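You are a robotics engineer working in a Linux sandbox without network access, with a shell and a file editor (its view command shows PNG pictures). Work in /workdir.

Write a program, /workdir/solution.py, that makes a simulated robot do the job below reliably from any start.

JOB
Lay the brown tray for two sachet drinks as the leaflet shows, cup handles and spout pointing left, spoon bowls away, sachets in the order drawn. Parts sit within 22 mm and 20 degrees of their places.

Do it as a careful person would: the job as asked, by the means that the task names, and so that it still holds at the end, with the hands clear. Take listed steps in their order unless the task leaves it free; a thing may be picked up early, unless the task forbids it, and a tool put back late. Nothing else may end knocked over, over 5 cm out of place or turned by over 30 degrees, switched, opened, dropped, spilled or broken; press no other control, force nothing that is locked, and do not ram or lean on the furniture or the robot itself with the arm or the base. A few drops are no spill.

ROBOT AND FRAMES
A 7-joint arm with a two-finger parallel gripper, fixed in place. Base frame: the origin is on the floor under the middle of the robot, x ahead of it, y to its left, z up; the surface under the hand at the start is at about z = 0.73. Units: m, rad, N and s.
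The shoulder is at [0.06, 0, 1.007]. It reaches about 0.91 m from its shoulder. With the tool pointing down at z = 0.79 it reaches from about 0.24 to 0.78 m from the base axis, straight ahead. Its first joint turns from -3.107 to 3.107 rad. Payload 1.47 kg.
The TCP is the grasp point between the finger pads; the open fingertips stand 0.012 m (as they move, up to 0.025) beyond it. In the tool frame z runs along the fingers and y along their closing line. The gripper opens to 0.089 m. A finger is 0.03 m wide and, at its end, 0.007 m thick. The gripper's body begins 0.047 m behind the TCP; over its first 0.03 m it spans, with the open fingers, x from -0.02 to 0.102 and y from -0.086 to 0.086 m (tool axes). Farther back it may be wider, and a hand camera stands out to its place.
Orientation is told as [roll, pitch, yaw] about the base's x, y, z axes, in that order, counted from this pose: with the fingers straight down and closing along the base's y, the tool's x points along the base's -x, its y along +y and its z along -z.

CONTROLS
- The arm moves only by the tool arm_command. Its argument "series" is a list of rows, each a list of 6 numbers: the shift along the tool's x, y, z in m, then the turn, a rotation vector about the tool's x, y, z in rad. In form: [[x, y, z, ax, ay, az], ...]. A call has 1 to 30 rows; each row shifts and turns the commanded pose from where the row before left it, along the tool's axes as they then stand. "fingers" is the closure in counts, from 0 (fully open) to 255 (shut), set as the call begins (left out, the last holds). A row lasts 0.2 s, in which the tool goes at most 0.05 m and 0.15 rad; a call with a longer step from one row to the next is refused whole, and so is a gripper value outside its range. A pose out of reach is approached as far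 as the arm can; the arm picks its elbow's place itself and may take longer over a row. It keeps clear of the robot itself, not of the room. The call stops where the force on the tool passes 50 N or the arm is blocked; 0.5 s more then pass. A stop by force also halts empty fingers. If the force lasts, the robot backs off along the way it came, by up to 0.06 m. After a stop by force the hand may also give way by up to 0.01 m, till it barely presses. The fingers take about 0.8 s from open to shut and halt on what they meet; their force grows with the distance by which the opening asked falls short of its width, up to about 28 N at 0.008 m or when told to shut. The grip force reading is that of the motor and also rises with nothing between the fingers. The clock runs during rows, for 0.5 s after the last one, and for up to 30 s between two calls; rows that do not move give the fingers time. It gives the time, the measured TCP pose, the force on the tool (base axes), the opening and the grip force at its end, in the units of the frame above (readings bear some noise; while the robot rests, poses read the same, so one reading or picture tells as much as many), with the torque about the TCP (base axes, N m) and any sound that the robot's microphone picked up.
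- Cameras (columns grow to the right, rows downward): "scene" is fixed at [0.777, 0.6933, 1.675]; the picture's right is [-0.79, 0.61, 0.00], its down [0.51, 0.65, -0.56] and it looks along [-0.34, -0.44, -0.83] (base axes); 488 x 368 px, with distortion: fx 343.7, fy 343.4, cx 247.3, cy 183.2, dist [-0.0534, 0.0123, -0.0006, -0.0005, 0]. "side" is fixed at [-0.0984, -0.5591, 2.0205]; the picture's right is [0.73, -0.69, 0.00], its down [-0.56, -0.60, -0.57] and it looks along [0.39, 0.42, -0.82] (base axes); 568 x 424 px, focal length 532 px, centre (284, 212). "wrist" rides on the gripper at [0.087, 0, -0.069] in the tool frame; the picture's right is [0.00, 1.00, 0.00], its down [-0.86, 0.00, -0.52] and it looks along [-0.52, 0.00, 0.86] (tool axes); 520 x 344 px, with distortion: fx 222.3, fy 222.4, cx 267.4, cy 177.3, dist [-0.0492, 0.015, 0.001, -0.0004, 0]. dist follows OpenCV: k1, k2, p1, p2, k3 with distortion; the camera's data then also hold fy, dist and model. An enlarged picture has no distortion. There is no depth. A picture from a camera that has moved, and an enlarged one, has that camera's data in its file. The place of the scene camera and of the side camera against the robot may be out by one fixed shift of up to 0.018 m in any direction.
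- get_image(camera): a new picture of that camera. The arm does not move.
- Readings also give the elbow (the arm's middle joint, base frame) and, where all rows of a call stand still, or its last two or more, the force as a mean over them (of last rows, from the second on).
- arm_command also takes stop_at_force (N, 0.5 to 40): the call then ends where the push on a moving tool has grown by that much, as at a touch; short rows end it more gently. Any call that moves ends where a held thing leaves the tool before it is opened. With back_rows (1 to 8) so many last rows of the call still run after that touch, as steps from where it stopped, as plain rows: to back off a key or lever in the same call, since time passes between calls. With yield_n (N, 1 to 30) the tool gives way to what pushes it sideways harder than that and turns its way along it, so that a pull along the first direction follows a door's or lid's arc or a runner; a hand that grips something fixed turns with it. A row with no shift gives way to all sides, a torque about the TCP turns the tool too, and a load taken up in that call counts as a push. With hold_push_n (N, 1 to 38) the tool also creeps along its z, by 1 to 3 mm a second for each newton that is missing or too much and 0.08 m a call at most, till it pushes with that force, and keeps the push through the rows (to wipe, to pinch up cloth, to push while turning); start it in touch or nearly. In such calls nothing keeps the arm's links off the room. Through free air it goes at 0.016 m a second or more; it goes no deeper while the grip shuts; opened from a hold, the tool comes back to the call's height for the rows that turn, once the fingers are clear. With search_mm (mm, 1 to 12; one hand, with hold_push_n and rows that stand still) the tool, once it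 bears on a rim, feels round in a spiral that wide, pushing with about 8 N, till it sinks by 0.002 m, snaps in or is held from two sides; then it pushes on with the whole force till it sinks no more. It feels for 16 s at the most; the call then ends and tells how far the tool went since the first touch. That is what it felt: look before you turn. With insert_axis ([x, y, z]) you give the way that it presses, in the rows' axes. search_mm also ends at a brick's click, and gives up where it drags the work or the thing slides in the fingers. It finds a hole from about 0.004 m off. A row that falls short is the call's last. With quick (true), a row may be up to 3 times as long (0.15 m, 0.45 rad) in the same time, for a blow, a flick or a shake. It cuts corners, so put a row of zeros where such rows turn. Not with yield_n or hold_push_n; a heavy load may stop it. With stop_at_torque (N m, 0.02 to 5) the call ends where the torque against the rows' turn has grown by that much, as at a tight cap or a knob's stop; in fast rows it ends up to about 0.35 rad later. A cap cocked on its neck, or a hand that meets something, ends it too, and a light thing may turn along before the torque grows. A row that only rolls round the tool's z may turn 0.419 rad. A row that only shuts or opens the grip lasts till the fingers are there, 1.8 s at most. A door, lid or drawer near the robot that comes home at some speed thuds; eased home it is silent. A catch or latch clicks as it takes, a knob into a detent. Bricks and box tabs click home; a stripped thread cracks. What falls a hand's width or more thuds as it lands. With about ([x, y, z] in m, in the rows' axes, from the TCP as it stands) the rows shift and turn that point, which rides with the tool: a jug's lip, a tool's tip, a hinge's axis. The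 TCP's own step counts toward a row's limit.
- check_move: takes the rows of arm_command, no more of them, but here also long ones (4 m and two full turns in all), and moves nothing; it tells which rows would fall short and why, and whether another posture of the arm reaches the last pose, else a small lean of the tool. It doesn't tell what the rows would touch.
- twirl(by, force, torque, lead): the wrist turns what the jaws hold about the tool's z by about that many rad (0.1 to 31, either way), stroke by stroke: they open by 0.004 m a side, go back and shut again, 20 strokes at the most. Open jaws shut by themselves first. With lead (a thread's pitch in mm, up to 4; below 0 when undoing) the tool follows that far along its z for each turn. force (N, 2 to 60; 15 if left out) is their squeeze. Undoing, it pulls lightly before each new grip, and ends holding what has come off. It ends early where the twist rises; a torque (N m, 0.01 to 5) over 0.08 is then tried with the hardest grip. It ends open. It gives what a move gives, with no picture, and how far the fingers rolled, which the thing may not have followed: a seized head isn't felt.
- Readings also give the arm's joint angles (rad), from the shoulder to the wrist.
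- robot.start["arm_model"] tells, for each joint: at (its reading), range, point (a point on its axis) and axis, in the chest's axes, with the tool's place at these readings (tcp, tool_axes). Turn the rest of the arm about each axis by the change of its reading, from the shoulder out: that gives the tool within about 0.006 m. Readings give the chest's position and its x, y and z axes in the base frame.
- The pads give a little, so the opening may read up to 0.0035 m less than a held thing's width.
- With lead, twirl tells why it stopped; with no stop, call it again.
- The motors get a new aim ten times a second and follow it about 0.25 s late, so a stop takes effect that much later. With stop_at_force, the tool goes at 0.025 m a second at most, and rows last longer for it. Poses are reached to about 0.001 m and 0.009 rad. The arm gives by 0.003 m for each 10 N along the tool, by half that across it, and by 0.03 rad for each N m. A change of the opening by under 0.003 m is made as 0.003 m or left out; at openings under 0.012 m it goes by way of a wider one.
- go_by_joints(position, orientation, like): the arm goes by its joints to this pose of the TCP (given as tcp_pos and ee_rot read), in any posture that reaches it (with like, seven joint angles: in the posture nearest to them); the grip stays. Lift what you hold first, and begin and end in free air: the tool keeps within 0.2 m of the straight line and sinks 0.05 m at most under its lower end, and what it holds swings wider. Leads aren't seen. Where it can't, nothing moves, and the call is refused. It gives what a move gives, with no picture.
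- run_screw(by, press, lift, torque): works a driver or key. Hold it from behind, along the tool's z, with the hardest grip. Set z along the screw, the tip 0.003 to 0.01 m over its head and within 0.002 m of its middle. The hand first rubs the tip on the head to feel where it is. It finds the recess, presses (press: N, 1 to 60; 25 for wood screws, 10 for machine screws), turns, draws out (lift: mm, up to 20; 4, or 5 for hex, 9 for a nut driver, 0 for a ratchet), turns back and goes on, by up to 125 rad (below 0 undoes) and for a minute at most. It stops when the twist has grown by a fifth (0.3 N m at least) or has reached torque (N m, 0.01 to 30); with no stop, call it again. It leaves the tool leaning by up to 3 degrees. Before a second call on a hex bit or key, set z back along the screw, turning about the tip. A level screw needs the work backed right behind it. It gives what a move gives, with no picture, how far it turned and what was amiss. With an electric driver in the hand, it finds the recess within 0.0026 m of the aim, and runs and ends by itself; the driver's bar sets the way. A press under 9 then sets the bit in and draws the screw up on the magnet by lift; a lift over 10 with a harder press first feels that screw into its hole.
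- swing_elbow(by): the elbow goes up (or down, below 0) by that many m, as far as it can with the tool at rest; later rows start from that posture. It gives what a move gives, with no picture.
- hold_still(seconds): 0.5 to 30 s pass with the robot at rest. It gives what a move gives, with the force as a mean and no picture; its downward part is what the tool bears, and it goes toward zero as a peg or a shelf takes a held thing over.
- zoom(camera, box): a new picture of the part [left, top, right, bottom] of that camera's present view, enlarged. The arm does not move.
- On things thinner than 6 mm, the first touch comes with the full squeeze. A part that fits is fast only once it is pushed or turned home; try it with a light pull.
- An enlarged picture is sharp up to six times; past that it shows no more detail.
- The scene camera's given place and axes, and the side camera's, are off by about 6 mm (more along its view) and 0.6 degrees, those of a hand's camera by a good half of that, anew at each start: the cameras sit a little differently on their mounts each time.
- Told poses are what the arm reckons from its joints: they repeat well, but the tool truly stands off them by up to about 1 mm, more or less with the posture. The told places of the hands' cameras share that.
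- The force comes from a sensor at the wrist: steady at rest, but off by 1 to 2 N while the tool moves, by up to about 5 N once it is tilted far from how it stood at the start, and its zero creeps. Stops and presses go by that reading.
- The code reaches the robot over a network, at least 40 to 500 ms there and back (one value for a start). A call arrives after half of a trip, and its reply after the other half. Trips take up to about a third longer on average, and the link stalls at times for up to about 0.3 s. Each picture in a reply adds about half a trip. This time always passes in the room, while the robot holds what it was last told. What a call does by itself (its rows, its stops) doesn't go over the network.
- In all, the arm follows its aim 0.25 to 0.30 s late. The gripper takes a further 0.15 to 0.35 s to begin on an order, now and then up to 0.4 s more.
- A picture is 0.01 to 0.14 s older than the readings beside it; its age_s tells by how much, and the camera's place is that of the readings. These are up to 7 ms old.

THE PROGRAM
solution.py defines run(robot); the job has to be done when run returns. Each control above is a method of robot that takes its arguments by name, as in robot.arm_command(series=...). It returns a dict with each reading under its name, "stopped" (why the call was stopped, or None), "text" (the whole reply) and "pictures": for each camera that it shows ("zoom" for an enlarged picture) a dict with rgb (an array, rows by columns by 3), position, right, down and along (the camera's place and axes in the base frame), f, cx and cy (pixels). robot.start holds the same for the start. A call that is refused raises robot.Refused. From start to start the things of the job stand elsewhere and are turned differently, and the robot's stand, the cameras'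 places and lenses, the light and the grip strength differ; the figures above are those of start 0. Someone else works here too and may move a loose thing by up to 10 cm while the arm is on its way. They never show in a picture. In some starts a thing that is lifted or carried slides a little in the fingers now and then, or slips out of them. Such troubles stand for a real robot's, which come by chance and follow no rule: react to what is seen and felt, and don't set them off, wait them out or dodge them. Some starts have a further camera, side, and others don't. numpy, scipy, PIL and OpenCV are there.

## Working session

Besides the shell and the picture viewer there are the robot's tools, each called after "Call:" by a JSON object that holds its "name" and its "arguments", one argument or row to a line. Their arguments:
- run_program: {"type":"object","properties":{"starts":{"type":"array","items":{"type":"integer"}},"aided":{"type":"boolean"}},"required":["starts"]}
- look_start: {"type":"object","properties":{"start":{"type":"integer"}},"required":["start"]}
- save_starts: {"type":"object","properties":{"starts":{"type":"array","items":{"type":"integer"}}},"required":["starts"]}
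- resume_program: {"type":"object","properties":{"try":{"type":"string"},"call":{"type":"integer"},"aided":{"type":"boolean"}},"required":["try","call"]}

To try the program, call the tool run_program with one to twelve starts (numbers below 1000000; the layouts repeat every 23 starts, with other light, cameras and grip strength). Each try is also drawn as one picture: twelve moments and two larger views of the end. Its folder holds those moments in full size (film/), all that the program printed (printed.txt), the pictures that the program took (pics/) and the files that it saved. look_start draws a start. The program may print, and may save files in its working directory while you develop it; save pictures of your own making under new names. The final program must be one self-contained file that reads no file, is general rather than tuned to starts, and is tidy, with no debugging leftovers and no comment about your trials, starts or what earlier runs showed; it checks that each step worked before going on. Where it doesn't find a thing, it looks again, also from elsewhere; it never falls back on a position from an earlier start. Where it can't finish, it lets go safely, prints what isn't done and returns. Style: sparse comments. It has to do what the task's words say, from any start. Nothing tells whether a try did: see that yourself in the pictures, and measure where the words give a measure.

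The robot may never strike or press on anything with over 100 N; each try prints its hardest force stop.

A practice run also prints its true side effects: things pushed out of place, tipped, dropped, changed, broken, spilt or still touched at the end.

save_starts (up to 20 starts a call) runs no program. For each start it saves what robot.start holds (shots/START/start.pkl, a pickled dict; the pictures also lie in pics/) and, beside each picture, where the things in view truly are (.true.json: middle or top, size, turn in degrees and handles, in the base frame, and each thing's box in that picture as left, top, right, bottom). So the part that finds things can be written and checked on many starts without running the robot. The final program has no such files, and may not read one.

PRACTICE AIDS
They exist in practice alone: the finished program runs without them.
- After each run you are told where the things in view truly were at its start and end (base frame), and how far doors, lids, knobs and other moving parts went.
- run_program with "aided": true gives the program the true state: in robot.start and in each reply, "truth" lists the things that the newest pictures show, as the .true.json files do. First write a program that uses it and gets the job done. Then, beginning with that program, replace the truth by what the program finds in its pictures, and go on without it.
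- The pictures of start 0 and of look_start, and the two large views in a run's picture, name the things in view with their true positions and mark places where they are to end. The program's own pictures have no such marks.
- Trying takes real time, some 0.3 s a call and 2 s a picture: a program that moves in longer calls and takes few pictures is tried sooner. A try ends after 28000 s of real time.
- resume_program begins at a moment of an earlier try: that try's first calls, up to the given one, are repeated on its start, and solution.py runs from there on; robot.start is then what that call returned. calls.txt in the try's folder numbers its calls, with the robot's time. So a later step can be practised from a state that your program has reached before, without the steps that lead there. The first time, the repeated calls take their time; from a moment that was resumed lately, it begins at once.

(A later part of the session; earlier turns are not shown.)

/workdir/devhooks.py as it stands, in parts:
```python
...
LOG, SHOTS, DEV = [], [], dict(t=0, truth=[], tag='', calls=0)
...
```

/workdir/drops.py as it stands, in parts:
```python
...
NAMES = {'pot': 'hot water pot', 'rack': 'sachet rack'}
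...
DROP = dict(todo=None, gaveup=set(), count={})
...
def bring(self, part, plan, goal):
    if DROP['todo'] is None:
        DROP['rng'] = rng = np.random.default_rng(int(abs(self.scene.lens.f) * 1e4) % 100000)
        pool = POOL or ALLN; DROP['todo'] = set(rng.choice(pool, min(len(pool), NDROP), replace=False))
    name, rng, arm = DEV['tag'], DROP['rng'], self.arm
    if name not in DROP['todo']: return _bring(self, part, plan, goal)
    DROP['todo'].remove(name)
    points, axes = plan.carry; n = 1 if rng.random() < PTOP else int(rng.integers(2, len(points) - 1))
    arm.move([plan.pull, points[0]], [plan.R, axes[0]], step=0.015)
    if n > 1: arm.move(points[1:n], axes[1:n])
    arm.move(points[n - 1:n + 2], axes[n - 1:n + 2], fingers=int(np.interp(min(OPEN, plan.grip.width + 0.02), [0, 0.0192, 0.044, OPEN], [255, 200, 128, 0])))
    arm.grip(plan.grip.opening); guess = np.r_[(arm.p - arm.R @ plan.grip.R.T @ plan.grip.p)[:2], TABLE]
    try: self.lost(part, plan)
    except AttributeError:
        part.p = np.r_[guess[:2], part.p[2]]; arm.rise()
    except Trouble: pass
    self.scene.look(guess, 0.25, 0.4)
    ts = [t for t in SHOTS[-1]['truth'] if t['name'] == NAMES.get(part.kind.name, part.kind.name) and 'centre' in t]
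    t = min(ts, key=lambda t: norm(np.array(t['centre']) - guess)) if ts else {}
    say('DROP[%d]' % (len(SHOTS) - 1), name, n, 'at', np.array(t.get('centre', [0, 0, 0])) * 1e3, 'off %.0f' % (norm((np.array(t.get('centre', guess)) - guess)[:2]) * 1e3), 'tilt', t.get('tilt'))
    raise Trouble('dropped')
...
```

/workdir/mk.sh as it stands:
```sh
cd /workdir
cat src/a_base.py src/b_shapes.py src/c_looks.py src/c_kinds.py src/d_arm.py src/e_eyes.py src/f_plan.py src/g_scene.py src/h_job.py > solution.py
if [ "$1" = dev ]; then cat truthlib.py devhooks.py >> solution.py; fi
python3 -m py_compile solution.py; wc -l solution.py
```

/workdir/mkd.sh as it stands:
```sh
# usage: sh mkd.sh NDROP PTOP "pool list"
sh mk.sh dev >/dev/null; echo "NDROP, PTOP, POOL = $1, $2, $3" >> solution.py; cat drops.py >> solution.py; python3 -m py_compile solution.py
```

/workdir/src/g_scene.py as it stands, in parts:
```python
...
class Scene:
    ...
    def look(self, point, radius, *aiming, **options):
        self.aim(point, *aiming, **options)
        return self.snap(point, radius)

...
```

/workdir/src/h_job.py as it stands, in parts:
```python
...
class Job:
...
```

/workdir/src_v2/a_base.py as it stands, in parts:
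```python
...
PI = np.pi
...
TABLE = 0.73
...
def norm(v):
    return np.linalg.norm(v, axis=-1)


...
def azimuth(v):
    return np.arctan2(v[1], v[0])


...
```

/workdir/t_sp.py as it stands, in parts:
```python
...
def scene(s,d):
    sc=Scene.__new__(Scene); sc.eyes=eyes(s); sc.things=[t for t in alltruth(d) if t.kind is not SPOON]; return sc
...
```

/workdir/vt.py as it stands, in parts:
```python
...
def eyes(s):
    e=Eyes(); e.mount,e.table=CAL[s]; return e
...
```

Call:
{"name": "run_program", "arguments": {
  "starts": [400,401,402,403,404,405,406,407,408,409,410,411],
  "aided": true
}}

```text
start 400: the program ran to its end; ended at 1298 s after 725 calls; force stops 0; side effects: none; picture: runs/022_start400/film.png
truly, at the start (base frame, m): serving tray middle [0.42, 0.04, 0.74], turned -90.0 degrees; saucer middle [0.302, 0.377, 0.739], turned -104.0 degrees; cup middle [0.494, 0.356, 0.76], turned -3.0 degrees; spoon middle [0.493, 0.504, 0.809], turned -154.0 degrees; saucer middle [0.301, -0.301, 0.739], turned -98.0 degrees; cup middle [0.479, -0.264, 0.76], turned 25.0 degrees; spoon middle [0.494, 0.525, 0.809], turned 144.0 degrees; sachet rack middle [0.496, -0.431, 0.746], turned -93.0 degrees; orange sachet middle [0.646, -0.275, 0.775], turned -90.0 degrees; lemon sachet middle [0.582, -0.275, 0.775], turned -90.0 degrees; berry sachet middle [0.614, -0.275, 0.775], turned -90.0 degrees; hot water pot middle [0.649, 0.325, 0.776], turned -115.0 degrees; pot lid middle [0.296, 0.564, 0.743], turned 169.0 degrees; sugar bowl middle [0.607, -0.411, 0.757], turned -150.0 degrees; sugar lid middle [0.319, -0.467, 0.743], turned 119.0 degrees; spoon pot middle [0.507, 0.515, 0.78], turned -88.0 degrees
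truly, at the end (base frame, m): serving tray middle [0.42, 0.04, 0.74], turned -90.0 degrees; saucer middle [0.357, 0.175, 0.744], turned 152.0 degrees; cup middle [0.42, 0.435, 0.76], turned -34.0 degrees; spoon middle [0.363, -0.125, 0.742], turned -30.0 degrees; saucer middle [0.355, -0.03, 0.744], turned -53.0 degrees; cup middle [0.357, -0.021, 0.77], turned 89.0 degrees; spoon middle [0.375, 0.075, 0.742], turned 0.0 degrees; sachet rack middle [0.492, 0.185, 0.751], turned 0.0 degrees; orange sachet middle [0.491, 0.216, 0.78], turned 0.0 degrees; lemon sachet middle [0.493, 0.187, 0.78], turned 0.0 degrees; berry sachet middle [0.493, 0.153, 0.78], turned 1.0 degrees; hot water pot middle [0.347, 0.164, 0.778], turned -82.0 degrees; pot lid middle [0.296, 0.564, 0.743], turned 169.0 degrees; sugar bowl middle [0.516, -0.131, 0.762], turned -135.0 degrees; sugar lid middle [0.515, -0.132, 0.797], turned -174.0 degrees; spoon pot middle [0.507, 0.517, 0.78], turned -86.0 degrees
DROP[75] right spoon 1 at [489. 512. 809.] off 101 tilt 49
right spoon: it slipped out of the fingers
right spoon: no way to move the spoon
DROP[108] pot 12 at [346. 164. 778.] off 87 tilt 86
pot: the pot is nowhere to be seen
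right spoon: no way to move the spoon
right spoon: no way to move the spoon
DROP[157] left cup 1 at [438. 396. 760.] off 67 tilt 0
left cup: its way was barred
left cup: its way was barred
DROP[182] sugar lid 1 at [ 318. -466.  743.] off 38 tilt 0
sugar lid: it slipped out of the fingers
left cup: its way was barred
left cup: its way was barred
left cup: its way was barred
left cup: its way was barred
left cup: its way was barred
left cup: its way was barred
Not finished: not laid: right spoon, pot, left cup, pot lid
t 1297 calls 725 pics 242 cpu 95 real 746

start 401: the program ran to its end; ended at 1053 s after 627 calls; force stops 0; side effects: none; picture: runs/022_start401/film.png
truly, at the start (base frame, m): serving tray middle [0.42, -0.01, 0.74], turned -90.0 degrees; saucer middle [0.355, 0.307, 0.739], turned -92.0 degrees; cup middle [0.518, 0.31, 0.76], turned 5.0 degrees; spoon middle [0.462, 0.46, 0.809], turned -150.0 degrees; saucer middle [0.294, -0.358, 0.739], turned -89.0 degrees; cup middle [0.479, -0.314, 0.76], turned 25.0 degrees; spoon middle [0.461, 0.48, 0.809], turned 147.0 degrees; sachet rack middle [0.444, -0.475, 0.746], turned 8.0 degrees; orange sachet middle [0.646, -0.325, 0.775], turned -90.0 degrees; lemon sachet middle [0.582, -0.325, 0.775], turned -90.0 degrees; berry sachet middle [0.614, -0.325, 0.775], turned -90.0 degrees; hot water pot middle [0.699, 0.327, 0.776], turned 34.0 degrees; pot lid middle [0.281, 0.503, 0.743], turned 77.0 degrees; sugar bowl middle [0.558, -0.522, 0.757], turned -164.0 degrees; sugar lid middle [0.617, -0.431, 0.743], turned -78.0 degrees; spoon pot middle [0.475, 0.471, 0.78], turned -84.0 degrees
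truly, at the end (base frame, m): serving tray middle [0.42, -0.01, 0.74], turned -90.0 degrees; saucer middle [0.355, 0.126, 0.744], turned 150.0 degrees; cup middle [0.361, 0.14, 0.77], turned 89.0 degrees; spoon middle [0.516, 0.416, 0.737], turned -137.0 degrees; saucer middle [0.358, -0.077, 0.744], turned 12.0 degrees; cup middle [0.361, -0.067, 0.77], turned 89.0 degrees; spoon middle [0.372, 0.023, 0.742], turned 2.0 degrees; sachet rack middle [0.503, 0.134, 0.751], turned 180.0 degrees; orange sachet middle [0.503, 0.164, 0.78], turned 0.0 degrees; lemon sachet middle [0.503, 0.132, 0.78], turned 0.0 degrees; berry sachet middle [0.503, 0.101, 0.78], turned 0.0 degrees; hot water pot middle [0.509, -0.057, 0.781], turned -91.0 degrees; pot lid middle [0.51, -0.051, 0.834], turned -5.0 degrees; sugar bowl middle [0.517, -0.179, 0.762], turned -149.0 degrees; sugar lid middle [0.518, -0.179, 0.797], turned 9.0 degrees; leaflet middle [0.71, 0.003, 0.863], turned -98.0 degrees
truly, parts that move: light switch rocker turns from -7 (shut) to 7 (open) degrees: 7 at the start, 7 to 7 on the way, 7 at the end
right saucer: it has been moved
DROP[80] right spoon 1 at [444. 458. 824.] off 87 tilt 34
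right spoon: no way to move the spoon
right spoon: no way to move the spoon
DROP[111] pot 12 at [438. 163. 806.] off 44 tilt 13
pot: it has been moved
pot: the fingers met something
right spoon: no way to move the spoon
   end pot [-16.8 -35.3   0. ] yaw -1 tilt 0 False
DROP[152] left cup 1 at [521. 277. 760.] off 38 tilt 0
DROP[172] sugar lid 1 at [ 616. -430.  743.] off 35 tilt 0
DROP[184] pot lid 4 at [318. 397. 743.] off 37 tilt 0
Not finished: not laid: right spoon
t 1053 calls 627 pics 210 cpu 98 real 687

start 402: the program ran to its end; ended at 1262 s after 685 calls; force stops 0; side effects: none; picture: runs/022_start402/film.png
truly, at the start (base frame, m): serving tray middle [0.47, -0.06, 0.74], turned -90.0 degrees; saucer middle [0.338, 0.295, 0.739], turned -86.0 degrees; cup middle [0.571, 0.282, 0.76], turned -2.0 degrees; spoon middle [0.529, 0.402, 0.809], turned -177.0 degrees; saucer middle [0.339, -0.412, 0.739], turned -5.0 degrees; cup middle [0.488, -0.374, 0.76], turned 96.0 degrees; spoon middle [0.538, 0.421, 0.809], turned 120.0 degrees; sachet rack middle [0.491, -0.547, 0.746], turned 117.0 degrees; orange sachet middle [0.696, -0.375, 0.775], turned -90.0 degrees; lemon sachet middle [0.632, -0.375, 0.775], turned -90.0 degrees; berry sachet middle [0.664, -0.375, 0.775], turned -90.0 degrees; hot water pot middle [0.704, 0.315, 0.776], turned -75.0 degrees; pot lid middle [0.385, 0.494, 0.743], turned -88.0 degrees; sugar bowl middle [0.677, -0.51, 0.757], turned 6.0 degrees; sugar lid middle [0.326, -0.561, 0.743], turned 56.0 degrees
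truly, at the end (base frame, m): serving tray middle [0.47, -0.06, 0.74], turned -90.0 degrees; saucer middle [0.411, 0.082, 0.744], turned 154.0 degrees; cup middle [0.597, 0.342, 0.76], turned 14.0 degrees; spoon middle [0.429, -0.23, 0.742], turned -1.0 degrees; saucer middle [0.411, -0.129, 0.744], turned 101.0 degrees; cup middle [0.411, -0.119, 0.77], turned 90.0 degrees; spoon middle [0.429, -0.021, 0.742], turned -1.0 degrees; sachet rack middle [0.554, 0.094, 0.751], turned -179.0 degrees; orange sachet middle [0.553, 0.124, 0.78], turned 1.0 degrees; lemon sachet middle [0.554, 0.092, 0.78], turned 1.0 degrees; berry sachet middle [0.554, 0.063, 0.78], turned 1.0 degrees; hot water pot middle [0.381, 0.066, 0.78], turned -49.0 degrees; pot lid middle [0.385, 0.494, 0.743], turned -88.0 degrees; sugar bowl middle [0.567, -0.229, 0.762], turned 36.0 degrees; sugar lid middle [0.568, -0.23, 0.797], turned 150.0 degrees; spoon pot middle [0.545, 0.417, 0.78], turned -104.0 degrees
truly, parts that move: light switch rocker turns from -7 (shut) to 7 (open) degrees: 7 at the start, 7 to 7 on the way, 7 at the end
DROP[75] right spoon 1 at [529. 401. 809.] off 80 tilt 49
DROP[104] pot 12 at [428. 102. 791.] off 31 tilt 12
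pot: the pot is nowhere to be seen
DROP[145] left cup 1 at [585. 315. 760.] off 70 tilt 0
left cup: its way was barred
left cup: its way was barred
DROP[170] sugar lid 1 at [ 326. -559.  743.] off 40 tilt 0
left cup: its way was barred
left cup: its way was barred
left cup: its way was barred
left cup: its way was barred
left cup: its way was barred
left cup: its way was barred
Not finished: not laid: pot, left cup, pot lid
t 1262 calls 685 pics 223 cpu 95 real 752

start 403: the program ran to its end; ended at 887 s after 562 calls; force stops 0; side effects: none; picture: runs/022_start403/film.png
truly, at the start (base frame, m): serving tray middle [0.47, -0.01, 0.74], turned -90.0 degrees; saucer middle [0.356, 0.341, 0.739], turned -83.0 degrees; cup middle [0.526, 0.299, 0.76], turned -14.0 degrees; spoon middle [0.505, 0.415, 0.809], turned -156.0 degrees; saucer middle [0.35, -0.339, 0.739], turned -82.0 degrees; cup middle [0.529, -0.314, 0.76], turned 25.0 degrees; spoon middle [0.507, 0.436, 0.809], turned 142.0 degrees; sachet rack middle [0.373, -0.501, 0.746], turned -44.0 degrees; orange sachet middle [0.696, -0.325, 0.775], turned -90.0 degrees; lemon sachet middle [0.632, -0.325, 0.775], turned -90.0 degrees; berry sachet middle [0.664, -0.325, 0.775], turned -90.0 degrees; hot water pot middle [0.795, 0.33, 0.776], turned -28.0 degrees; pot lid middle [0.378, 0.596, 0.743], turned -37.0 degrees; sugar bowl middle [0.613, -0.483, 0.757], turned 165.0 degrees; sugar lid middle [0.511, -0.527, 0.743], turned 3.0 degrees; spoon pot middle [0.52, 0.425, 0.78], turned -90.0 degrees
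truly, at the end (base frame, m): serving tray middle [0.47, -0.01, 0.74], turned -90.0 degrees; saucer middle [0.407, 0.132, 0.744], turned 156.0 degrees; cup middle [0.412, 0.144, 0.77], turned 91.0 degrees; spoon middle [0.428, -0.185, 0.742], turned 0.0 degrees; saucer middle [0.411, -0.082, 0.744], turned 9.0 degrees; cup middle [0.413, -0.071, 0.77], turned 89.0 degrees; spoon middle [0.425, 0.023, 0.742], turned 1.0 degrees; sachet rack middle [0.555, 0.133, 0.751], turned -1.0 degrees; orange sachet middle [0.696, -0.325, 0.775], turned -90.0 degrees; lemon sachet middle [0.632, -0.325, 0.775], turned -90.0 degrees; berry sachet middle [0.555, 0.102, 0.78], turned 0.0 degrees; hot water pot middle [0.852, 0.395, 0.765], turned -37.0 degrees; pot lid middle [0.378, 0.596, 0.743], turned -37.0 degrees; sugar bowl middle [0.568, -0.181, 0.762], turned -180.0 degrees; sugar lid middle [0.569, -0.18, 0.797], turned 97.0 degrees; spoon pot middle [0.519, 0.434, 0.78], turned -81.0 degrees
truly, parts that move: light switch rocker turns from -7 (shut) to 7 (open) degrees: 7 at the start, 7 to 7 on the way, 7 at the end
DROP[75] right spoon 1 at [492. 417. 821.] off 84 tilt 40
DROP[104] pot 12 at [852. 395. 765.] off 392 tilt 90
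pot: the pot is nowhere to be seen
DROP[145] left cup 1 at [485. 353. 760.] off 73 tilt 0
left cup: it has been moved
DROP[171] sugar lid 1 at [ 512. -527.  743.] off 35 tilt 0
orange sachet: no way to move the orange sachet
orange sachet: no way to move the orange sachet
orange sachet: no way to move the orange sachet
lemon sachet: no way to move the lemon sachet
lemon sachet: no way to move the lemon sachet
lemon sachet: no way to move the lemon sachet
Not finished: not laid: pot, pot lid, orange sachet, lemon sachet
t 886 calls 562 pics 208 cpu 91 real 601

start 404: the program ran to its end; ended at 1039 s after 633 calls; force stops 0; side effects: none; picture: runs/022_start404/film.png
truly, at the start (base frame, m): serving tray middle [0.47, 0.04, 0.74], turned -90.0 degrees; saucer middle [0.362, 0.377, 0.739], turned -84.0 degrees; cup middle [0.544, 0.387, 0.76], turned 6.0 degrees; spoon middle [0.533, 0.507, 0.809], turned -171.0 degrees; saucer middle [0.357, -0.298, 0.739], turned -96.0 degrees; cup middle [0.529, -0.264, 0.76], turned 25.0 degrees; spoon middle [0.54, 0.526, 0.809], turned 127.0 degrees; sachet rack middle [0.562, -0.483, 0.746], turned -37.0 degrees; orange sachet middle [0.696, -0.275, 0.775], turned -90.0 degrees; lemon sachet middle [0.632, -0.275, 0.775], turned -90.0 degrees; berry sachet middle [0.664, -0.275, 0.775], turned -90.0 degrees; hot water pot middle [0.695, 0.386, 0.776], turned -102.0 degrees; pot lid middle [0.377, 0.529, 0.744], turned -36.0 degrees; sugar bowl middle [0.673, -0.432, 0.757], turned 63.0 degrees; sugar lid middle [0.333, -0.467, 0.743], turned 73.0 degrees; leaflet middle [0.787, 0.028, 0.863], turned -88.0 degrees
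truly, at the end (base frame, m): serving tray middle [0.47, 0.04, 0.74], turned -90.0 degrees; saucer middle [0.408, 0.173, 0.744], turned 171.0 degrees; cup middle [0.412, 0.187, 0.77], turned 90.0 degrees; spoon middle [0.542, 0.449, 0.737], turned 161.0 degrees; saucer middle [0.407, -0.033, 0.744], turned -74.0 degrees; cup middle [0.409, -0.025, 0.77], turned 88.0 degrees; spoon middle [0.428, 0.061, 0.742], turned 13.0 degrees; sachet rack middle [0.545, 0.185, 0.751], turned 0.0 degrees; orange sachet middle [0.545, 0.215, 0.78], turned 0.0 degrees; lemon sachet middle [0.546, 0.183, 0.78], turned 0.0 degrees; berry sachet middle [0.545, 0.152, 0.78], turned 1.0 degrees; hot water pot middle [0.66, 0.117, 0.78], turned -100.0 degrees; pot lid middle [0.377, 0.529, 0.744], turned -36.0 degrees; sugar bowl middle [0.567, -0.132, 0.762], turned 78.0 degrees; sugar lid middle [0.567, -0.132, 0.797], turned 176.0 degrees; spoon pot middle [0.551, 0.513, 0.78], turned -105.0 degrees
right saucer: the fingers met something
DROP[81] right spoon 1 at [516. 506. 825.] off 78 tilt 33
right spoon: no way to move the spoon
right spoon: no way to move the spoon
DROP[112] pot 12 at [660. 117. 780.] off 56 tilt 63
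pot: the pot is nowhere to be seen
right spoon: the fingers met something
right spoon: the fingers met something
right spoon: the fingers met something
right spoon: the fingers met something
right spoon: the fingers met something
right spoon: the fingers met something
DROP[179] left cup 1 at [559. 364. 760.] off 44 tilt 0
DROP[199] sugar lid 1 at [ 333. -468.  743.] off 40 tilt 0
Not finished: not laid: right spoon, pot, pot lid
t 1038 calls 633 pics 224 cpu 99 real 666

start 405: the program ran to its end; ended at 1034 s after 528 calls; force stops 0; side effects: none; picture: runs/022_start405/film.png
truly, at the start (base frame, m): serving tray middle [0.494, -0.023, 0.74], turned -90.0 degrees; saucer middle [0.344, 0.32, 0.739], turned -91.0 degrees; cup middle [0.529, 0.295, 0.76], turned -25.0 degrees; spoon middle [0.548, 0.416, 0.809], turned -168.0 degrees; saucer middle [0.353, -0.362, 0.739], turned -83.0 degrees; cup middle [0.528, -0.364, 0.76], turned 101.0 degrees; spoon middle [0.554, 0.435, 0.809], turned 129.0 degrees; sachet rack middle [0.762, -0.39, 0.746], turned 14.0 degrees; orange sachet middle [0.696, -0.325, 0.775], turned -90.0 degrees; lemon sachet middle [0.632, -0.325, 0.775], turned -90.0 degrees; berry sachet middle [0.664, -0.325, 0.775], turned -90.0 degrees; hot water pot middle [0.721, 0.331, 0.776], turned -43.0 degrees; pot lid middle [0.327, 0.584, 0.743], turned -109.0 degrees; sugar bowl middle [0.631, -0.504, 0.757], turned 62.0 degrees; sugar lid middle [0.42, -0.543, 0.743], turned -12.0 degrees; spoon pot middle [0.565, 0.422, 0.78], turned -102.0 degrees
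truly, at the end (base frame, m): serving tray middle [0.494, -0.023, 0.74], turned -90.0 degrees; saucer middle [0.435, 0.116, 0.744], turned 148.0 degrees; cup middle [0.529, 0.295, 0.76], turned -25.0 degrees; spoon middle [0.452, -0.203, 0.742], turned 7.0 degrees; saucer middle [0.431, -0.094, 0.744], turned 7.0 degrees; cup middle [0.429, -0.084, 0.77], turned 89.0 degrees; spoon middle [0.45, 0.014, 0.742], turned -1.0 degrees; sachet rack middle [0.574, 0.122, 0.751], turned -180.0 degrees; orange sachet middle [0.575, 0.152, 0.78], turned 0.0 degrees; lemon sachet middle [0.574, 0.12, 0.78], turned 0.0 degrees; berry sachet middle [0.574, 0.088, 0.78], turned 1.0 degrees; hot water pot middle [0.438, 0.135, 0.79], turned -72.0 degrees; pot lid middle [0.327, 0.584, 0.743], turned -109.0 degrees; sugar bowl middle [0.588, -0.195, 0.762], turned 76.0 degrees; sugar lid middle [0.587, -0.195, 0.797], turned 36.0 degrees; spoon pot middle [0.564, 0.422, 0.78], turned -102.0 degrees
truly, parts that move: light switch rocker turns from -7 (shut) to 7 (open) degrees: 7 at the start, 7 to 7 on the way, 7 at the end
DROP[75] right spoon 1 at [546. 415. 810.] off 84 tilt 51
DROP[104] pot 12 at [438. 135. 790.] off 37 tilt 9
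pot: the pot is nowhere to be seen
left cup: no way to move the cup
left cup: no way to move the cup
left cup: no way to move the cup
DROP[164] sugar lid 1 at [ 420. -538.  743.] off 33 tilt 0
Not finished: not laid: pot, left cup, pot lid
t 1033 calls 528 pics 190 cpu 85 real 640

start 406: the program ran to its end; ended at 1090 s after 680 calls; force stops 0; side effects: none; picture: runs/022_start406/film.png
truly, at the start (base frame, m): serving tray middle [0.47, -0.01, 0.74], turned -90.0 degrees; saucer middle [0.362, 0.393, 0.739], turned -87.0 degrees; cup middle [0.549, 0.294, 0.76], turned -20.0 degrees; spoon middle [0.587, 0.415, 0.809], turned -157.0 degrees; saucer middle [0.35, -0.384, 0.739], turned -99.0 degrees; cup middle [0.529, -0.314, 0.76], turned 25.0 degrees; spoon middle [0.589, 0.435, 0.809], turned 140.0 degrees; sachet rack middle [0.815, -0.404, 0.746], turned -29.0 degrees; orange sachet middle [0.696, -0.325, 0.775], turned -90.0 degrees; lemon sachet middle [0.632, -0.325, 0.775], turned -90.0 degrees; berry sachet middle [0.664, -0.325, 0.775], turned -90.0 degrees; hot water pot middle [0.761, 0.311, 0.776], turned 59.0 degrees; pot lid middle [0.458, 0.584, 0.743], turned 24.0 degrees; sugar bowl middle [0.55, -0.502, 0.757], turned 0.0 degrees; sugar lid middle [0.423, -0.542, 0.743], turned 42.0 degrees; leaflet middle [0.791, -0.028, 0.863], turned -95.0 degrees
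truly, at the end (base frame, m): serving tray middle [0.47, -0.01, 0.74], turned -90.0 degrees; saucer middle [0.406, 0.13, 0.744], turned 162.0 degrees; cup middle [0.409, 0.145, 0.77], turned 91.0 degrees; spoon middle [0.429, -0.184, 0.742], turned -1.0 degrees; saucer middle [0.409, -0.077, 0.744], turned -9.0 degrees; cup middle [0.411, -0.067, 0.77], turned 89.0 degrees; spoon middle [0.427, 0.027, 0.742], turned 0.0 degrees; sachet rack middle [0.564, 0.136, 0.751], turned 174.0 degrees; orange sachet middle [0.568, 0.166, 0.78], turned -6.0 degrees; lemon sachet middle [0.564, 0.134, 0.78], turned -6.0 degrees; berry sachet middle [0.559, 0.103, 0.78], turned -6.0 degrees; hot water pot middle [0.559, -0.057, 0.781], turned -87.0 degrees; pot lid middle [0.558, -0.052, 0.834], turned -94.0 degrees; sugar bowl middle [0.567, -0.181, 0.762], turned 30.0 degrees; sugar lid middle [0.567, -0.18, 0.797], turned 40.0 degrees; spoon pot middle [0.601, 0.428, 0.78], turned -86.0 degrees
DROP[75] right spoon 1 at [584. 418. 810.] off 93 tilt 52
DROP[104] pot 12 at [494. 180. 791.] off 91 tilt 28
pot: the fingers met something
   end pot [-18.7 -14.    0. ] yaw -41 tilt 0 False
DROP[138] left cup 1 at [551. 257. 760.] off 43 tilt 0
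DROP[158] sugar lid 1 at [ 423. -540.  743.] off 38 tilt 0
DROP[170] pot lid 4 at [455. 584. 743.] off 160 tilt 0
The tray is laid.
t 1090 calls 680 pics 234 cpu 95 real 671

start 407: the program ran to its end; ended at 989 s after 638 calls; force stops 0; side effects: none; picture: runs/022_start407/film.png
truly, at the start (base frame, m): serving tray middle [0.42, -0.06, 0.74], turned -90.0 degrees; saucer middle [0.341, 0.273, 0.739], turned -90.0 degrees; cup middle [0.563, 0.241, 0.76], turned 4.0 degrees; spoon middle [0.516, 0.374, 0.809], turned -177.0 degrees; saucer middle [0.306, -0.39, 0.739], turned -95.0 degrees; cup middle [0.479, -0.364, 0.76], turned 25.0 degrees; spoon middle [0.525, 0.393, 0.809], turned 120.0 degrees; sachet rack middle [0.516, -0.511, 0.746], turned 11.0 degrees; orange sachet middle [0.646, -0.375, 0.775], turned -90.0 degrees; lemon sachet middle [0.582, -0.375, 0.775], turned -90.0 degrees; berry sachet middle [0.614, -0.375, 0.775], turned -90.0 degrees; hot water pot middle [0.737, 0.263, 0.776], turned 137.0 degrees; pot lid middle [0.303, 0.479, 0.743], turned 90.0 degrees; sugar bowl middle [0.661, -0.534, 0.757], turned -109.0 degrees; sugar lid middle [0.382, -0.553, 0.743], turned 54.0 degrees; spoon pot middle [0.534, 0.378, 0.78], turned -111.0 degrees
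truly, at the end (base frame, m): serving tray middle [0.42, -0.06, 0.74], turned -90.0 degrees; saucer middle [0.359, 0.077, 0.744], turned -151.0 degrees; cup middle [0.362, 0.091, 0.77], turned 90.0 degrees; spoon middle [0.378, -0.233, 0.742], turned -2.0 degrees; saucer middle [0.358, -0.13, 0.744], turned -6.0 degrees; cup middle [0.36, -0.121, 0.77], turned 89.0 degrees; spoon middle [0.375, -0.025, 0.742], turned 1.0 degrees; sachet rack middle [0.497, 0.085, 0.751], turned 0.0 degrees; orange sachet middle [0.496, 0.115, 0.78], turned 0.0 degrees; lemon sachet middle [0.496, 0.085, 0.78], turned 1.0 degrees; berry sachet middle [0.497, 0.052, 0.78], turned 1.0 degrees; hot water pot middle [0.509, -0.107, 0.781], turned -91.0 degrees; pot lid middle [0.509, -0.104, 0.834], turned 15.0 degrees; sugar bowl middle [0.517, -0.231, 0.762], turned -139.0 degrees; sugar lid middle [0.517, -0.231, 0.797], turned 146.0 degrees; spoon pot middle [0.535, 0.382, 0.78], turned -105.0 degrees
DROP[75] right spoon 1 at [516. 382. 809.] off 89 tilt 49
DROP[104] pot 12 at [613.  58. 776.] off 41 tilt 0
pot: it has been moved
DROP[130] left cup 1 at [567. 210. 760.] off 43 tilt 0
DROP[150] sugar lid 1 at [ 380. -554.  743.] off 36 tilt 0
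DROP[162] pot lid 4 at [331. 394. 744.] off 65 tilt 0
The tray is laid.
t 989 calls 638 pics 220 cpu 91 real 648

start 408: the program ran to its end; ended at 967 s after 561 calls; force stops 0; side effects: none; picture: runs/022_start408/film.png
truly, at the start (base frame, m): serving tray middle [0.47, 0.09, 0.74], turned -90.0 degrees; saucer middle [0.349, 0.414, 0.739], turned -91.0 degrees; cup middle [0.555, 0.391, 0.76], turned -8.0 degrees; spoon middle [0.529, 0.535, 0.809], turned -127.0 degrees; saucer middle [0.322, -0.269, 0.739], turned 52.0 degrees; cup middle [0.508, -0.237, 0.76], turned 13.0 degrees; spoon middle [0.52, 0.554, 0.809], turned 170.0 degrees; sachet rack middle [0.596, -0.367, 0.746], turned -115.0 degrees; orange sachet middle [0.696, -0.225, 0.775], turned -90.0 degrees; lemon sachet middle [0.632, -0.225, 0.775], turned -90.0 degrees; berry sachet middle [0.664, -0.225, 0.775], turned -90.0 degrees; hot water pot middle [0.735, 0.421, 0.776], turned -79.0 degrees; pot lid middle [0.317, 0.591, 0.743], turned 83.0 degrees; sugar bowl middle [0.722, -0.37, 0.757], turned 130.0 degrees; sugar lid middle [0.394, -0.443, 0.743], turned -173.0 degrees
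truly, at the end (base frame, m): serving tray middle [0.47, 0.09, 0.74], turned -90.0 degrees; saucer middle [0.408, 0.226, 0.744], turned 120.0 degrees; cup middle [0.412, 0.242, 0.77], turned 88.0 degrees; spoon middle [0.429, -0.085, 0.742], turned 0.0 degrees; saucer middle [0.412, 0.016, 0.744], turned 98.0 degrees; cup middle [0.414, 0.025, 0.77], turned 89.0 degrees; spoon middle [0.426, 0.125, 0.742], turned 0.0 degrees; sachet rack middle [0.549, 0.234, 0.751], turned 0.0 degrees; orange sachet middle [0.55, 0.264, 0.78], turned -1.0 degrees; lemon sachet middle [0.549, 0.234, 0.78], turned 0.0 degrees; berry sachet middle [0.55, 0.203, 0.78], turned 1.0 degrees; hot water pot middle [0.676, 0.177, 0.783], turned -83.0 degrees; pot lid middle [0.317, 0.591, 0.743], turned 83.0 degrees; sugar bowl middle [0.568, -0.081, 0.762], turned 146.0 degrees; sugar lid middle [0.567, -0.081, 0.797], turned -143.0 degrees; leaflet middle [0.795, 0.075, 0.863], turned -89.0 degrees
truly, parts that move: light switch rocker turns from -7 (shut) to 7 (open) degrees: 7 at the start, 7 to 7 on the way, 7 at the end
DROP[75] right spoon 1 at [534. 532. 810.] off 103 tilt 50
DROP[104] pot 12 at [676. 177. 783.] off 54 tilt 51
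pot: the pot is nowhere to be seen
DROP[145] left cup 1 at [562. 354. 763.] off 45 tilt 11
right cup: the fingers met something
DROP[171] sugar lid 1 at [ 399. -434.  743.] off 31 tilt 0
Not finished: not laid: pot, pot lid
t 967 calls 561 pics 197 cpu 83 real 625

start 409: the program ran to its end; ended at 975 s after 574 calls; force stops 0; side effects: none; picture: runs/022_start409/film.png
truly, at the start (base frame, m): serving tray middle [0.47, 0.09, 0.74], turned -90.0 degrees; saucer middle [0.379, 0.413, 0.739], turned -91.0 degrees; cup middle [0.557, 0.395, 0.76], turned -22.0 degrees; spoon middle [0.536, 0.55, 0.809], turned -150.0 degrees; saucer middle [0.349, -0.247, 0.739], turned -83.0 degrees; cup middle [0.529, -0.214, 0.76], turned 25.0 degrees; spoon middle [0.536, 0.571, 0.809], turned 147.0 degrees; sachet rack middle [0.519, -0.35, 0.746], turned -12.0 degrees; orange sachet middle [0.696, -0.225, 0.775], turned -90.0 degrees; lemon sachet middle [0.632, -0.225, 0.775], turned -90.0 degrees; berry sachet middle [0.664, -0.225, 0.775], turned -90.0 degrees; hot water pot middle [0.738, 0.464, 0.776], turned -160.0 degrees; pot lid middle [0.345, 0.57, 0.744], turned -93.0 degrees; sugar bowl middle [0.658, -0.346, 0.757], turned -78.0 degrees; sugar lid middle [0.375, -0.389, 0.743], turned -157.0 degrees; leaflet middle [0.736, 0.09, 0.863], turned -88.0 degrees
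truly, at the end (base frame, m): serving tray middle [0.47, 0.09, 0.74], turned -90.0 degrees; saucer middle [0.406, 0.233, 0.744], turned 108.0 degrees; cup middle [0.405, 0.249, 0.77], turned 91.0 degrees; spoon middle [0.422, -0.1, 0.742], turned -8.0 degrees; saucer middle [0.408, 0.018, 0.744], turned 7.0 degrees; cup middle [0.411, 0.029, 0.77], turned 90.0 degrees; spoon middle [0.43, 0.13, 0.742], turned -1.0 degrees; sachet rack middle [0.55, 0.241, 0.751], turned 1.0 degrees; orange sachet middle [0.55, 0.273, 0.78], turned 0.0 degrees; lemon sachet middle [0.551, 0.241, 0.78], turned 1.0 degrees; berry sachet middle [0.551, 0.21, 0.78], turned 2.0 degrees; hot water pot middle [0.388, 0.418, 0.765], turned 174.0 degrees; pot lid middle [0.345, 0.57, 0.744], turned -93.0 degrees; sugar bowl middle [0.566, -0.076, 0.762], turned -48.0 degrees; sugar lid middle [0.567, -0.076, 0.797], turned -126.0 degrees; leaflet middle [0.736, 0.09, 0.863], turned -88.0 degrees
DROP[75] right spoon 1 at [528. 556. 815.] off 98 tilt 46
right spoon: it slipped out of the fingers
right spoon: no way to move the spoon
DROP[108] pot 12 at [388. 418. 765.] off 199 tilt 90
pot: the pot is nowhere to be seen
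right spoon: no way to move the spoon
right spoon: no way to move the spoon
DROP[157] left cup 1 at [566. 437. 760.] off 67 tilt 0
DROP[179] sugar lid 1 at [ 378. -384.  743.] off 32 tilt 0
Not finished: not laid: right spoon, pot, pot lid
t 975 calls 574 pics 205 cpu 88 real 636

start 410: the program ran to its end; ended at 1110 s after 548 calls; force stops 0; side effects: none; picture: runs/022_start410/film.png
truly, at the start (base frame, m): serving tray middle [0.42, -0.16, 0.74], turned -90.0 degrees; saucer middle [0.304, 0.325, 0.739], turned 179.0 degrees; cup middle [0.479, 0.145, 0.76], turned -25.0 degrees; spoon middle [0.467, 0.265, 0.809], turned -157.0 degrees; saucer middle [0.277, -0.511, 0.739], turned -22.0 degrees; cup middle [0.479, -0.464, 0.76], turned 25.0 degrees; spoon middle [0.469, 0.285, 0.809], turned 140.0 degrees; sachet rack middle [0.465, -0.603, 0.746], turned -86.0 degrees; orange sachet middle [0.646, -0.475, 0.775], turned -90.0 degrees; lemon sachet middle [0.582, -0.475, 0.775], turned -90.0 degrees; berry sachet middle [0.614, -0.475, 0.775], turned -90.0 degrees; hot water pot middle [0.672, 0.234, 0.776], turned 138.0 degrees; pot lid middle [0.556, 0.402, 0.743], turned -83.0 degrees; sugar bowl middle [0.639, -0.557, 0.757], turned -88.0 degrees; sugar lid middle [0.295, -0.666, 0.743], turned -86.0 degrees; spoon pot middle [0.482, 0.274, 0.78], turned -92.0 degrees
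truly, at the end (base frame, m): serving tray middle [0.42, -0.16, 0.74], turned -90.0 degrees; saucer middle [0.359, -0.017, 0.744], turned 133.0 degrees; cup middle [0.361, 0.0, 0.77], turned 88.0 degrees; spoon middle [0.377, -0.329, 0.742], turned -1.0 degrees; saucer middle [0.36, -0.226, 0.744], turned 98.0 degrees; cup middle [0.361, -0.216, 0.77], turned 90.0 degrees; spoon middle [0.374, -0.122, 0.742], turned 1.0 degrees; sachet rack middle [0.507, -0.005, 0.751], turned -1.0 degrees; orange sachet middle [0.507, 0.026, 0.78], turned 180.0 degrees; lemon sachet middle [0.582, -0.475, 0.775], turned -90.0 degrees; berry sachet middle [0.508, -0.036, 0.78], turned -1.0 degrees; hot water pot middle [0.626, -0.08, 0.781], turned -81.0 degrees; pot lid middle [0.556, 0.402, 0.743], turned -83.0 degrees; sugar bowl middle [0.519, -0.326, 0.762], turned -72.0 degrees; sugar lid middle [0.52, -0.327, 0.797], turned -39.0 degrees; leaflet middle [0.747, -0.134, 0.863], turned -98.0 degrees
DROP[75] right spoon 1 at [453. 267. 821.] off 82 tilt 38
DROP[104] pot 12 at [626. -80. 781.] off 65 tilt 59
pot: the pot is nowhere to be seen
DROP[145] left cup 1 at [477. 124. 760.] off 30 tilt 0
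DROP[165] sugar lid 1 at [ 303. -661.  743.] off 34 tilt 0
lemon sachet: no way to move the lemon sachet
lemon sachet: no way to move the lemon sachet
lemon sachet: no way to move the lemon sachet
Not finished: not laid: pot, pot lid, lemon sachet
t 1109 calls 548 pics 197 cpu 85 real 663

start 411: the program ran to its end; ended at 1090 s after 568 calls; force stops 0; side effects: none; picture: runs/022_start411/film.png
truly, at the start (base frame, m): serving tray middle [0.42, 0.04, 0.74], turned -90.0 degrees; saucer middle [0.302, 0.365, 0.739], turned -86.0 degrees; cup middle [0.487, 0.35, 0.76], turned -21.0 degrees; spoon middle [0.487, 0.493, 0.809], turned -168.0 degrees; saucer middle [0.281, -0.329, 0.739], turned -170.0 degrees; cup middle [0.453, -0.266, 0.76], turned 12.0 degrees; spoon middle [0.492, 0.513, 0.809], turned 130.0 degrees; sachet rack middle [0.531, -0.426, 0.746], turned -111.0 degrees; orange sachet middle [0.646, -0.275, 0.775], turned -90.0 degrees; lemon sachet middle [0.582, -0.275, 0.775], turned -90.0 degrees; berry sachet middle [0.614, -0.275, 0.775], turned -90.0 degrees; hot water pot middle [0.665, 0.379, 0.776], turned -66.0 degrees; pot lid middle [0.345, 0.514, 0.744], turned -76.0 degrees; sugar bowl middle [0.65, -0.429, 0.757], turned -173.0 degrees; sugar lid middle [0.366, -0.48, 0.743], turned 59.0 degrees; leaflet middle [0.739, 0.008, 0.863], turned -101.0 degrees
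truly, at the end (base frame, m): serving tray middle [0.42, 0.04, 0.74], turned -90.0 degrees; saucer middle [0.362, 0.176, 0.744], turned 153.0 degrees; cup middle [0.368, 0.189, 0.77], turned 88.0 degrees; spoon middle [0.378, -0.134, 0.742], turned 5.0 degrees; saucer middle [0.362, -0.034, 0.744], turned -169.0 degrees; cup middle [0.364, -0.026, 0.77], turned 87.0 degrees; spoon middle [0.375, 0.071, 0.742], turned 3.0 degrees; sachet rack middle [0.495, 0.18, 0.751], turned -4.0 degrees; orange sachet middle [0.497, 0.21, 0.78], turned -4.0 degrees; lemon sachet middle [0.494, 0.179, 0.78], turned -4.0 degrees; berry sachet middle [0.493, 0.149, 0.78], turned -3.0 degrees; hot water pot middle [0.636, 0.155, 0.778], turned -89.0 degrees; pot lid middle [0.345, 0.514, 0.744], turned -76.0 degrees; sugar bowl middle [0.516, -0.134, 0.762], turned -162.0 degrees; sugar lid middle [0.517, -0.135, 0.797], turned 53.0 degrees; spoon pot middle [0.503, 0.5, 0.78], turned -102.0 degrees
left saucer: it has been moved
DROP[79] right spoon 1 at [486. 498. 809.] off 92 tilt 49
right spoon: it slipped out of the fingers
DROP[112] pot 12 at [636. 155. 778.] off 77 tilt 71
pot: the pot is nowhere to be seen
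DROP[153] left cup 1 at [486. 322. 760.] off 32 tilt 0
DROP[173] sugar lid 1 at [ 366. -480.  743.] off 37 tilt 0
Not finished: not laid: pot, pot lid
t 1089 calls 568 pics 198 cpu 89 real 645
```

```bash
cd /workdir && sed -i "s/np.random.default_rng(int(abs(self.scene.lens.f) \* 1e4) % 100000)/np.random.default_rng(int(np.asarray(self.robot.start['pictures']['wrist']['rgb'], dtype=np.int64).sum()))/" drops.py && cat >> drops.py <<'E'
_bring3 = Job.bring
def bring3(self, part, plan, goal):
    try: _bring3(self, part, plan, goal)
    except Trouble as e:
        if str(e) == 'dropped' and ONLYLOOK:
            g = np.r_[part.p[:2], TABLE]
            t = [t for t in SHOTS[-1]['truth'] if t['name'] == NAMES.get(part.kind.name, part.kind.name) and 'centre' in t]
            if t: g = np.array(min(t, key=lambda t: norm(np.array(t['centre']) - g))['centre'])
            for slant in (0, 0.55): self.scene.look(g, 0.11, 0.3, slant, azimuth(g) + np.array([PI, -PI]) / 2)
            SHOTS[-1]['drop'] = dict(kind=part.kind.name, things=[(t.kind.name, t.p, t.R) for t in self.scene.things], me=self.scene.things.index(part), mount=self.scene.eyes.mount.copy(), table=self.scene.eyes.table, at=g)
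            DROP['count'][DEV['tag']] = 2
        raise
Job.bring = bring3
E
sed -i 's/NDROP, PTOP, POOL = $1, $2, $3/NDROP, PTOP, POOL, ONLYLOOK = $1, $2, $3, ${4:-0}/' mkd.sh
sh mkd.sh 3 0.3 "['orange sachet','lemon sachet','berry sachet']" 1; ls *.py | tr '\n' ' '; ls data shots | head -60 | tr '\n' ' '
```

```text
colstat.py core.py devhooks.py diag.py diag2.py diag3.py drop_test.py drops.py ed.py ev_close.py exp_head.py gather.py geo.py geo2.py lib0.py lib1.py mont.py offplan.py plan.py rv.py sh.py showg.py side.py solution.py st.py stats.py t1.py t_cal.py t_sp.py t_sv.py t_sv2.py t_tune.py truthjob.py truthlib.py vt.py data: cal.pkl g0.pkl g15.pkl g19.pkl g28.pkl g3.pkl g31.pkl g35.pkl g37.pkl g40.pkl g44.pkl s100.pkl s101.pkl s102.pkl s103.pkl s104.pkl s106.pkl s108.pkl s109.pkl s110.pkl s113.pkl  shots: 0 1 10 11 12 13 14 15 16 17 18 19 2 20 21 22 3 4 5 6 7 8 9 
```

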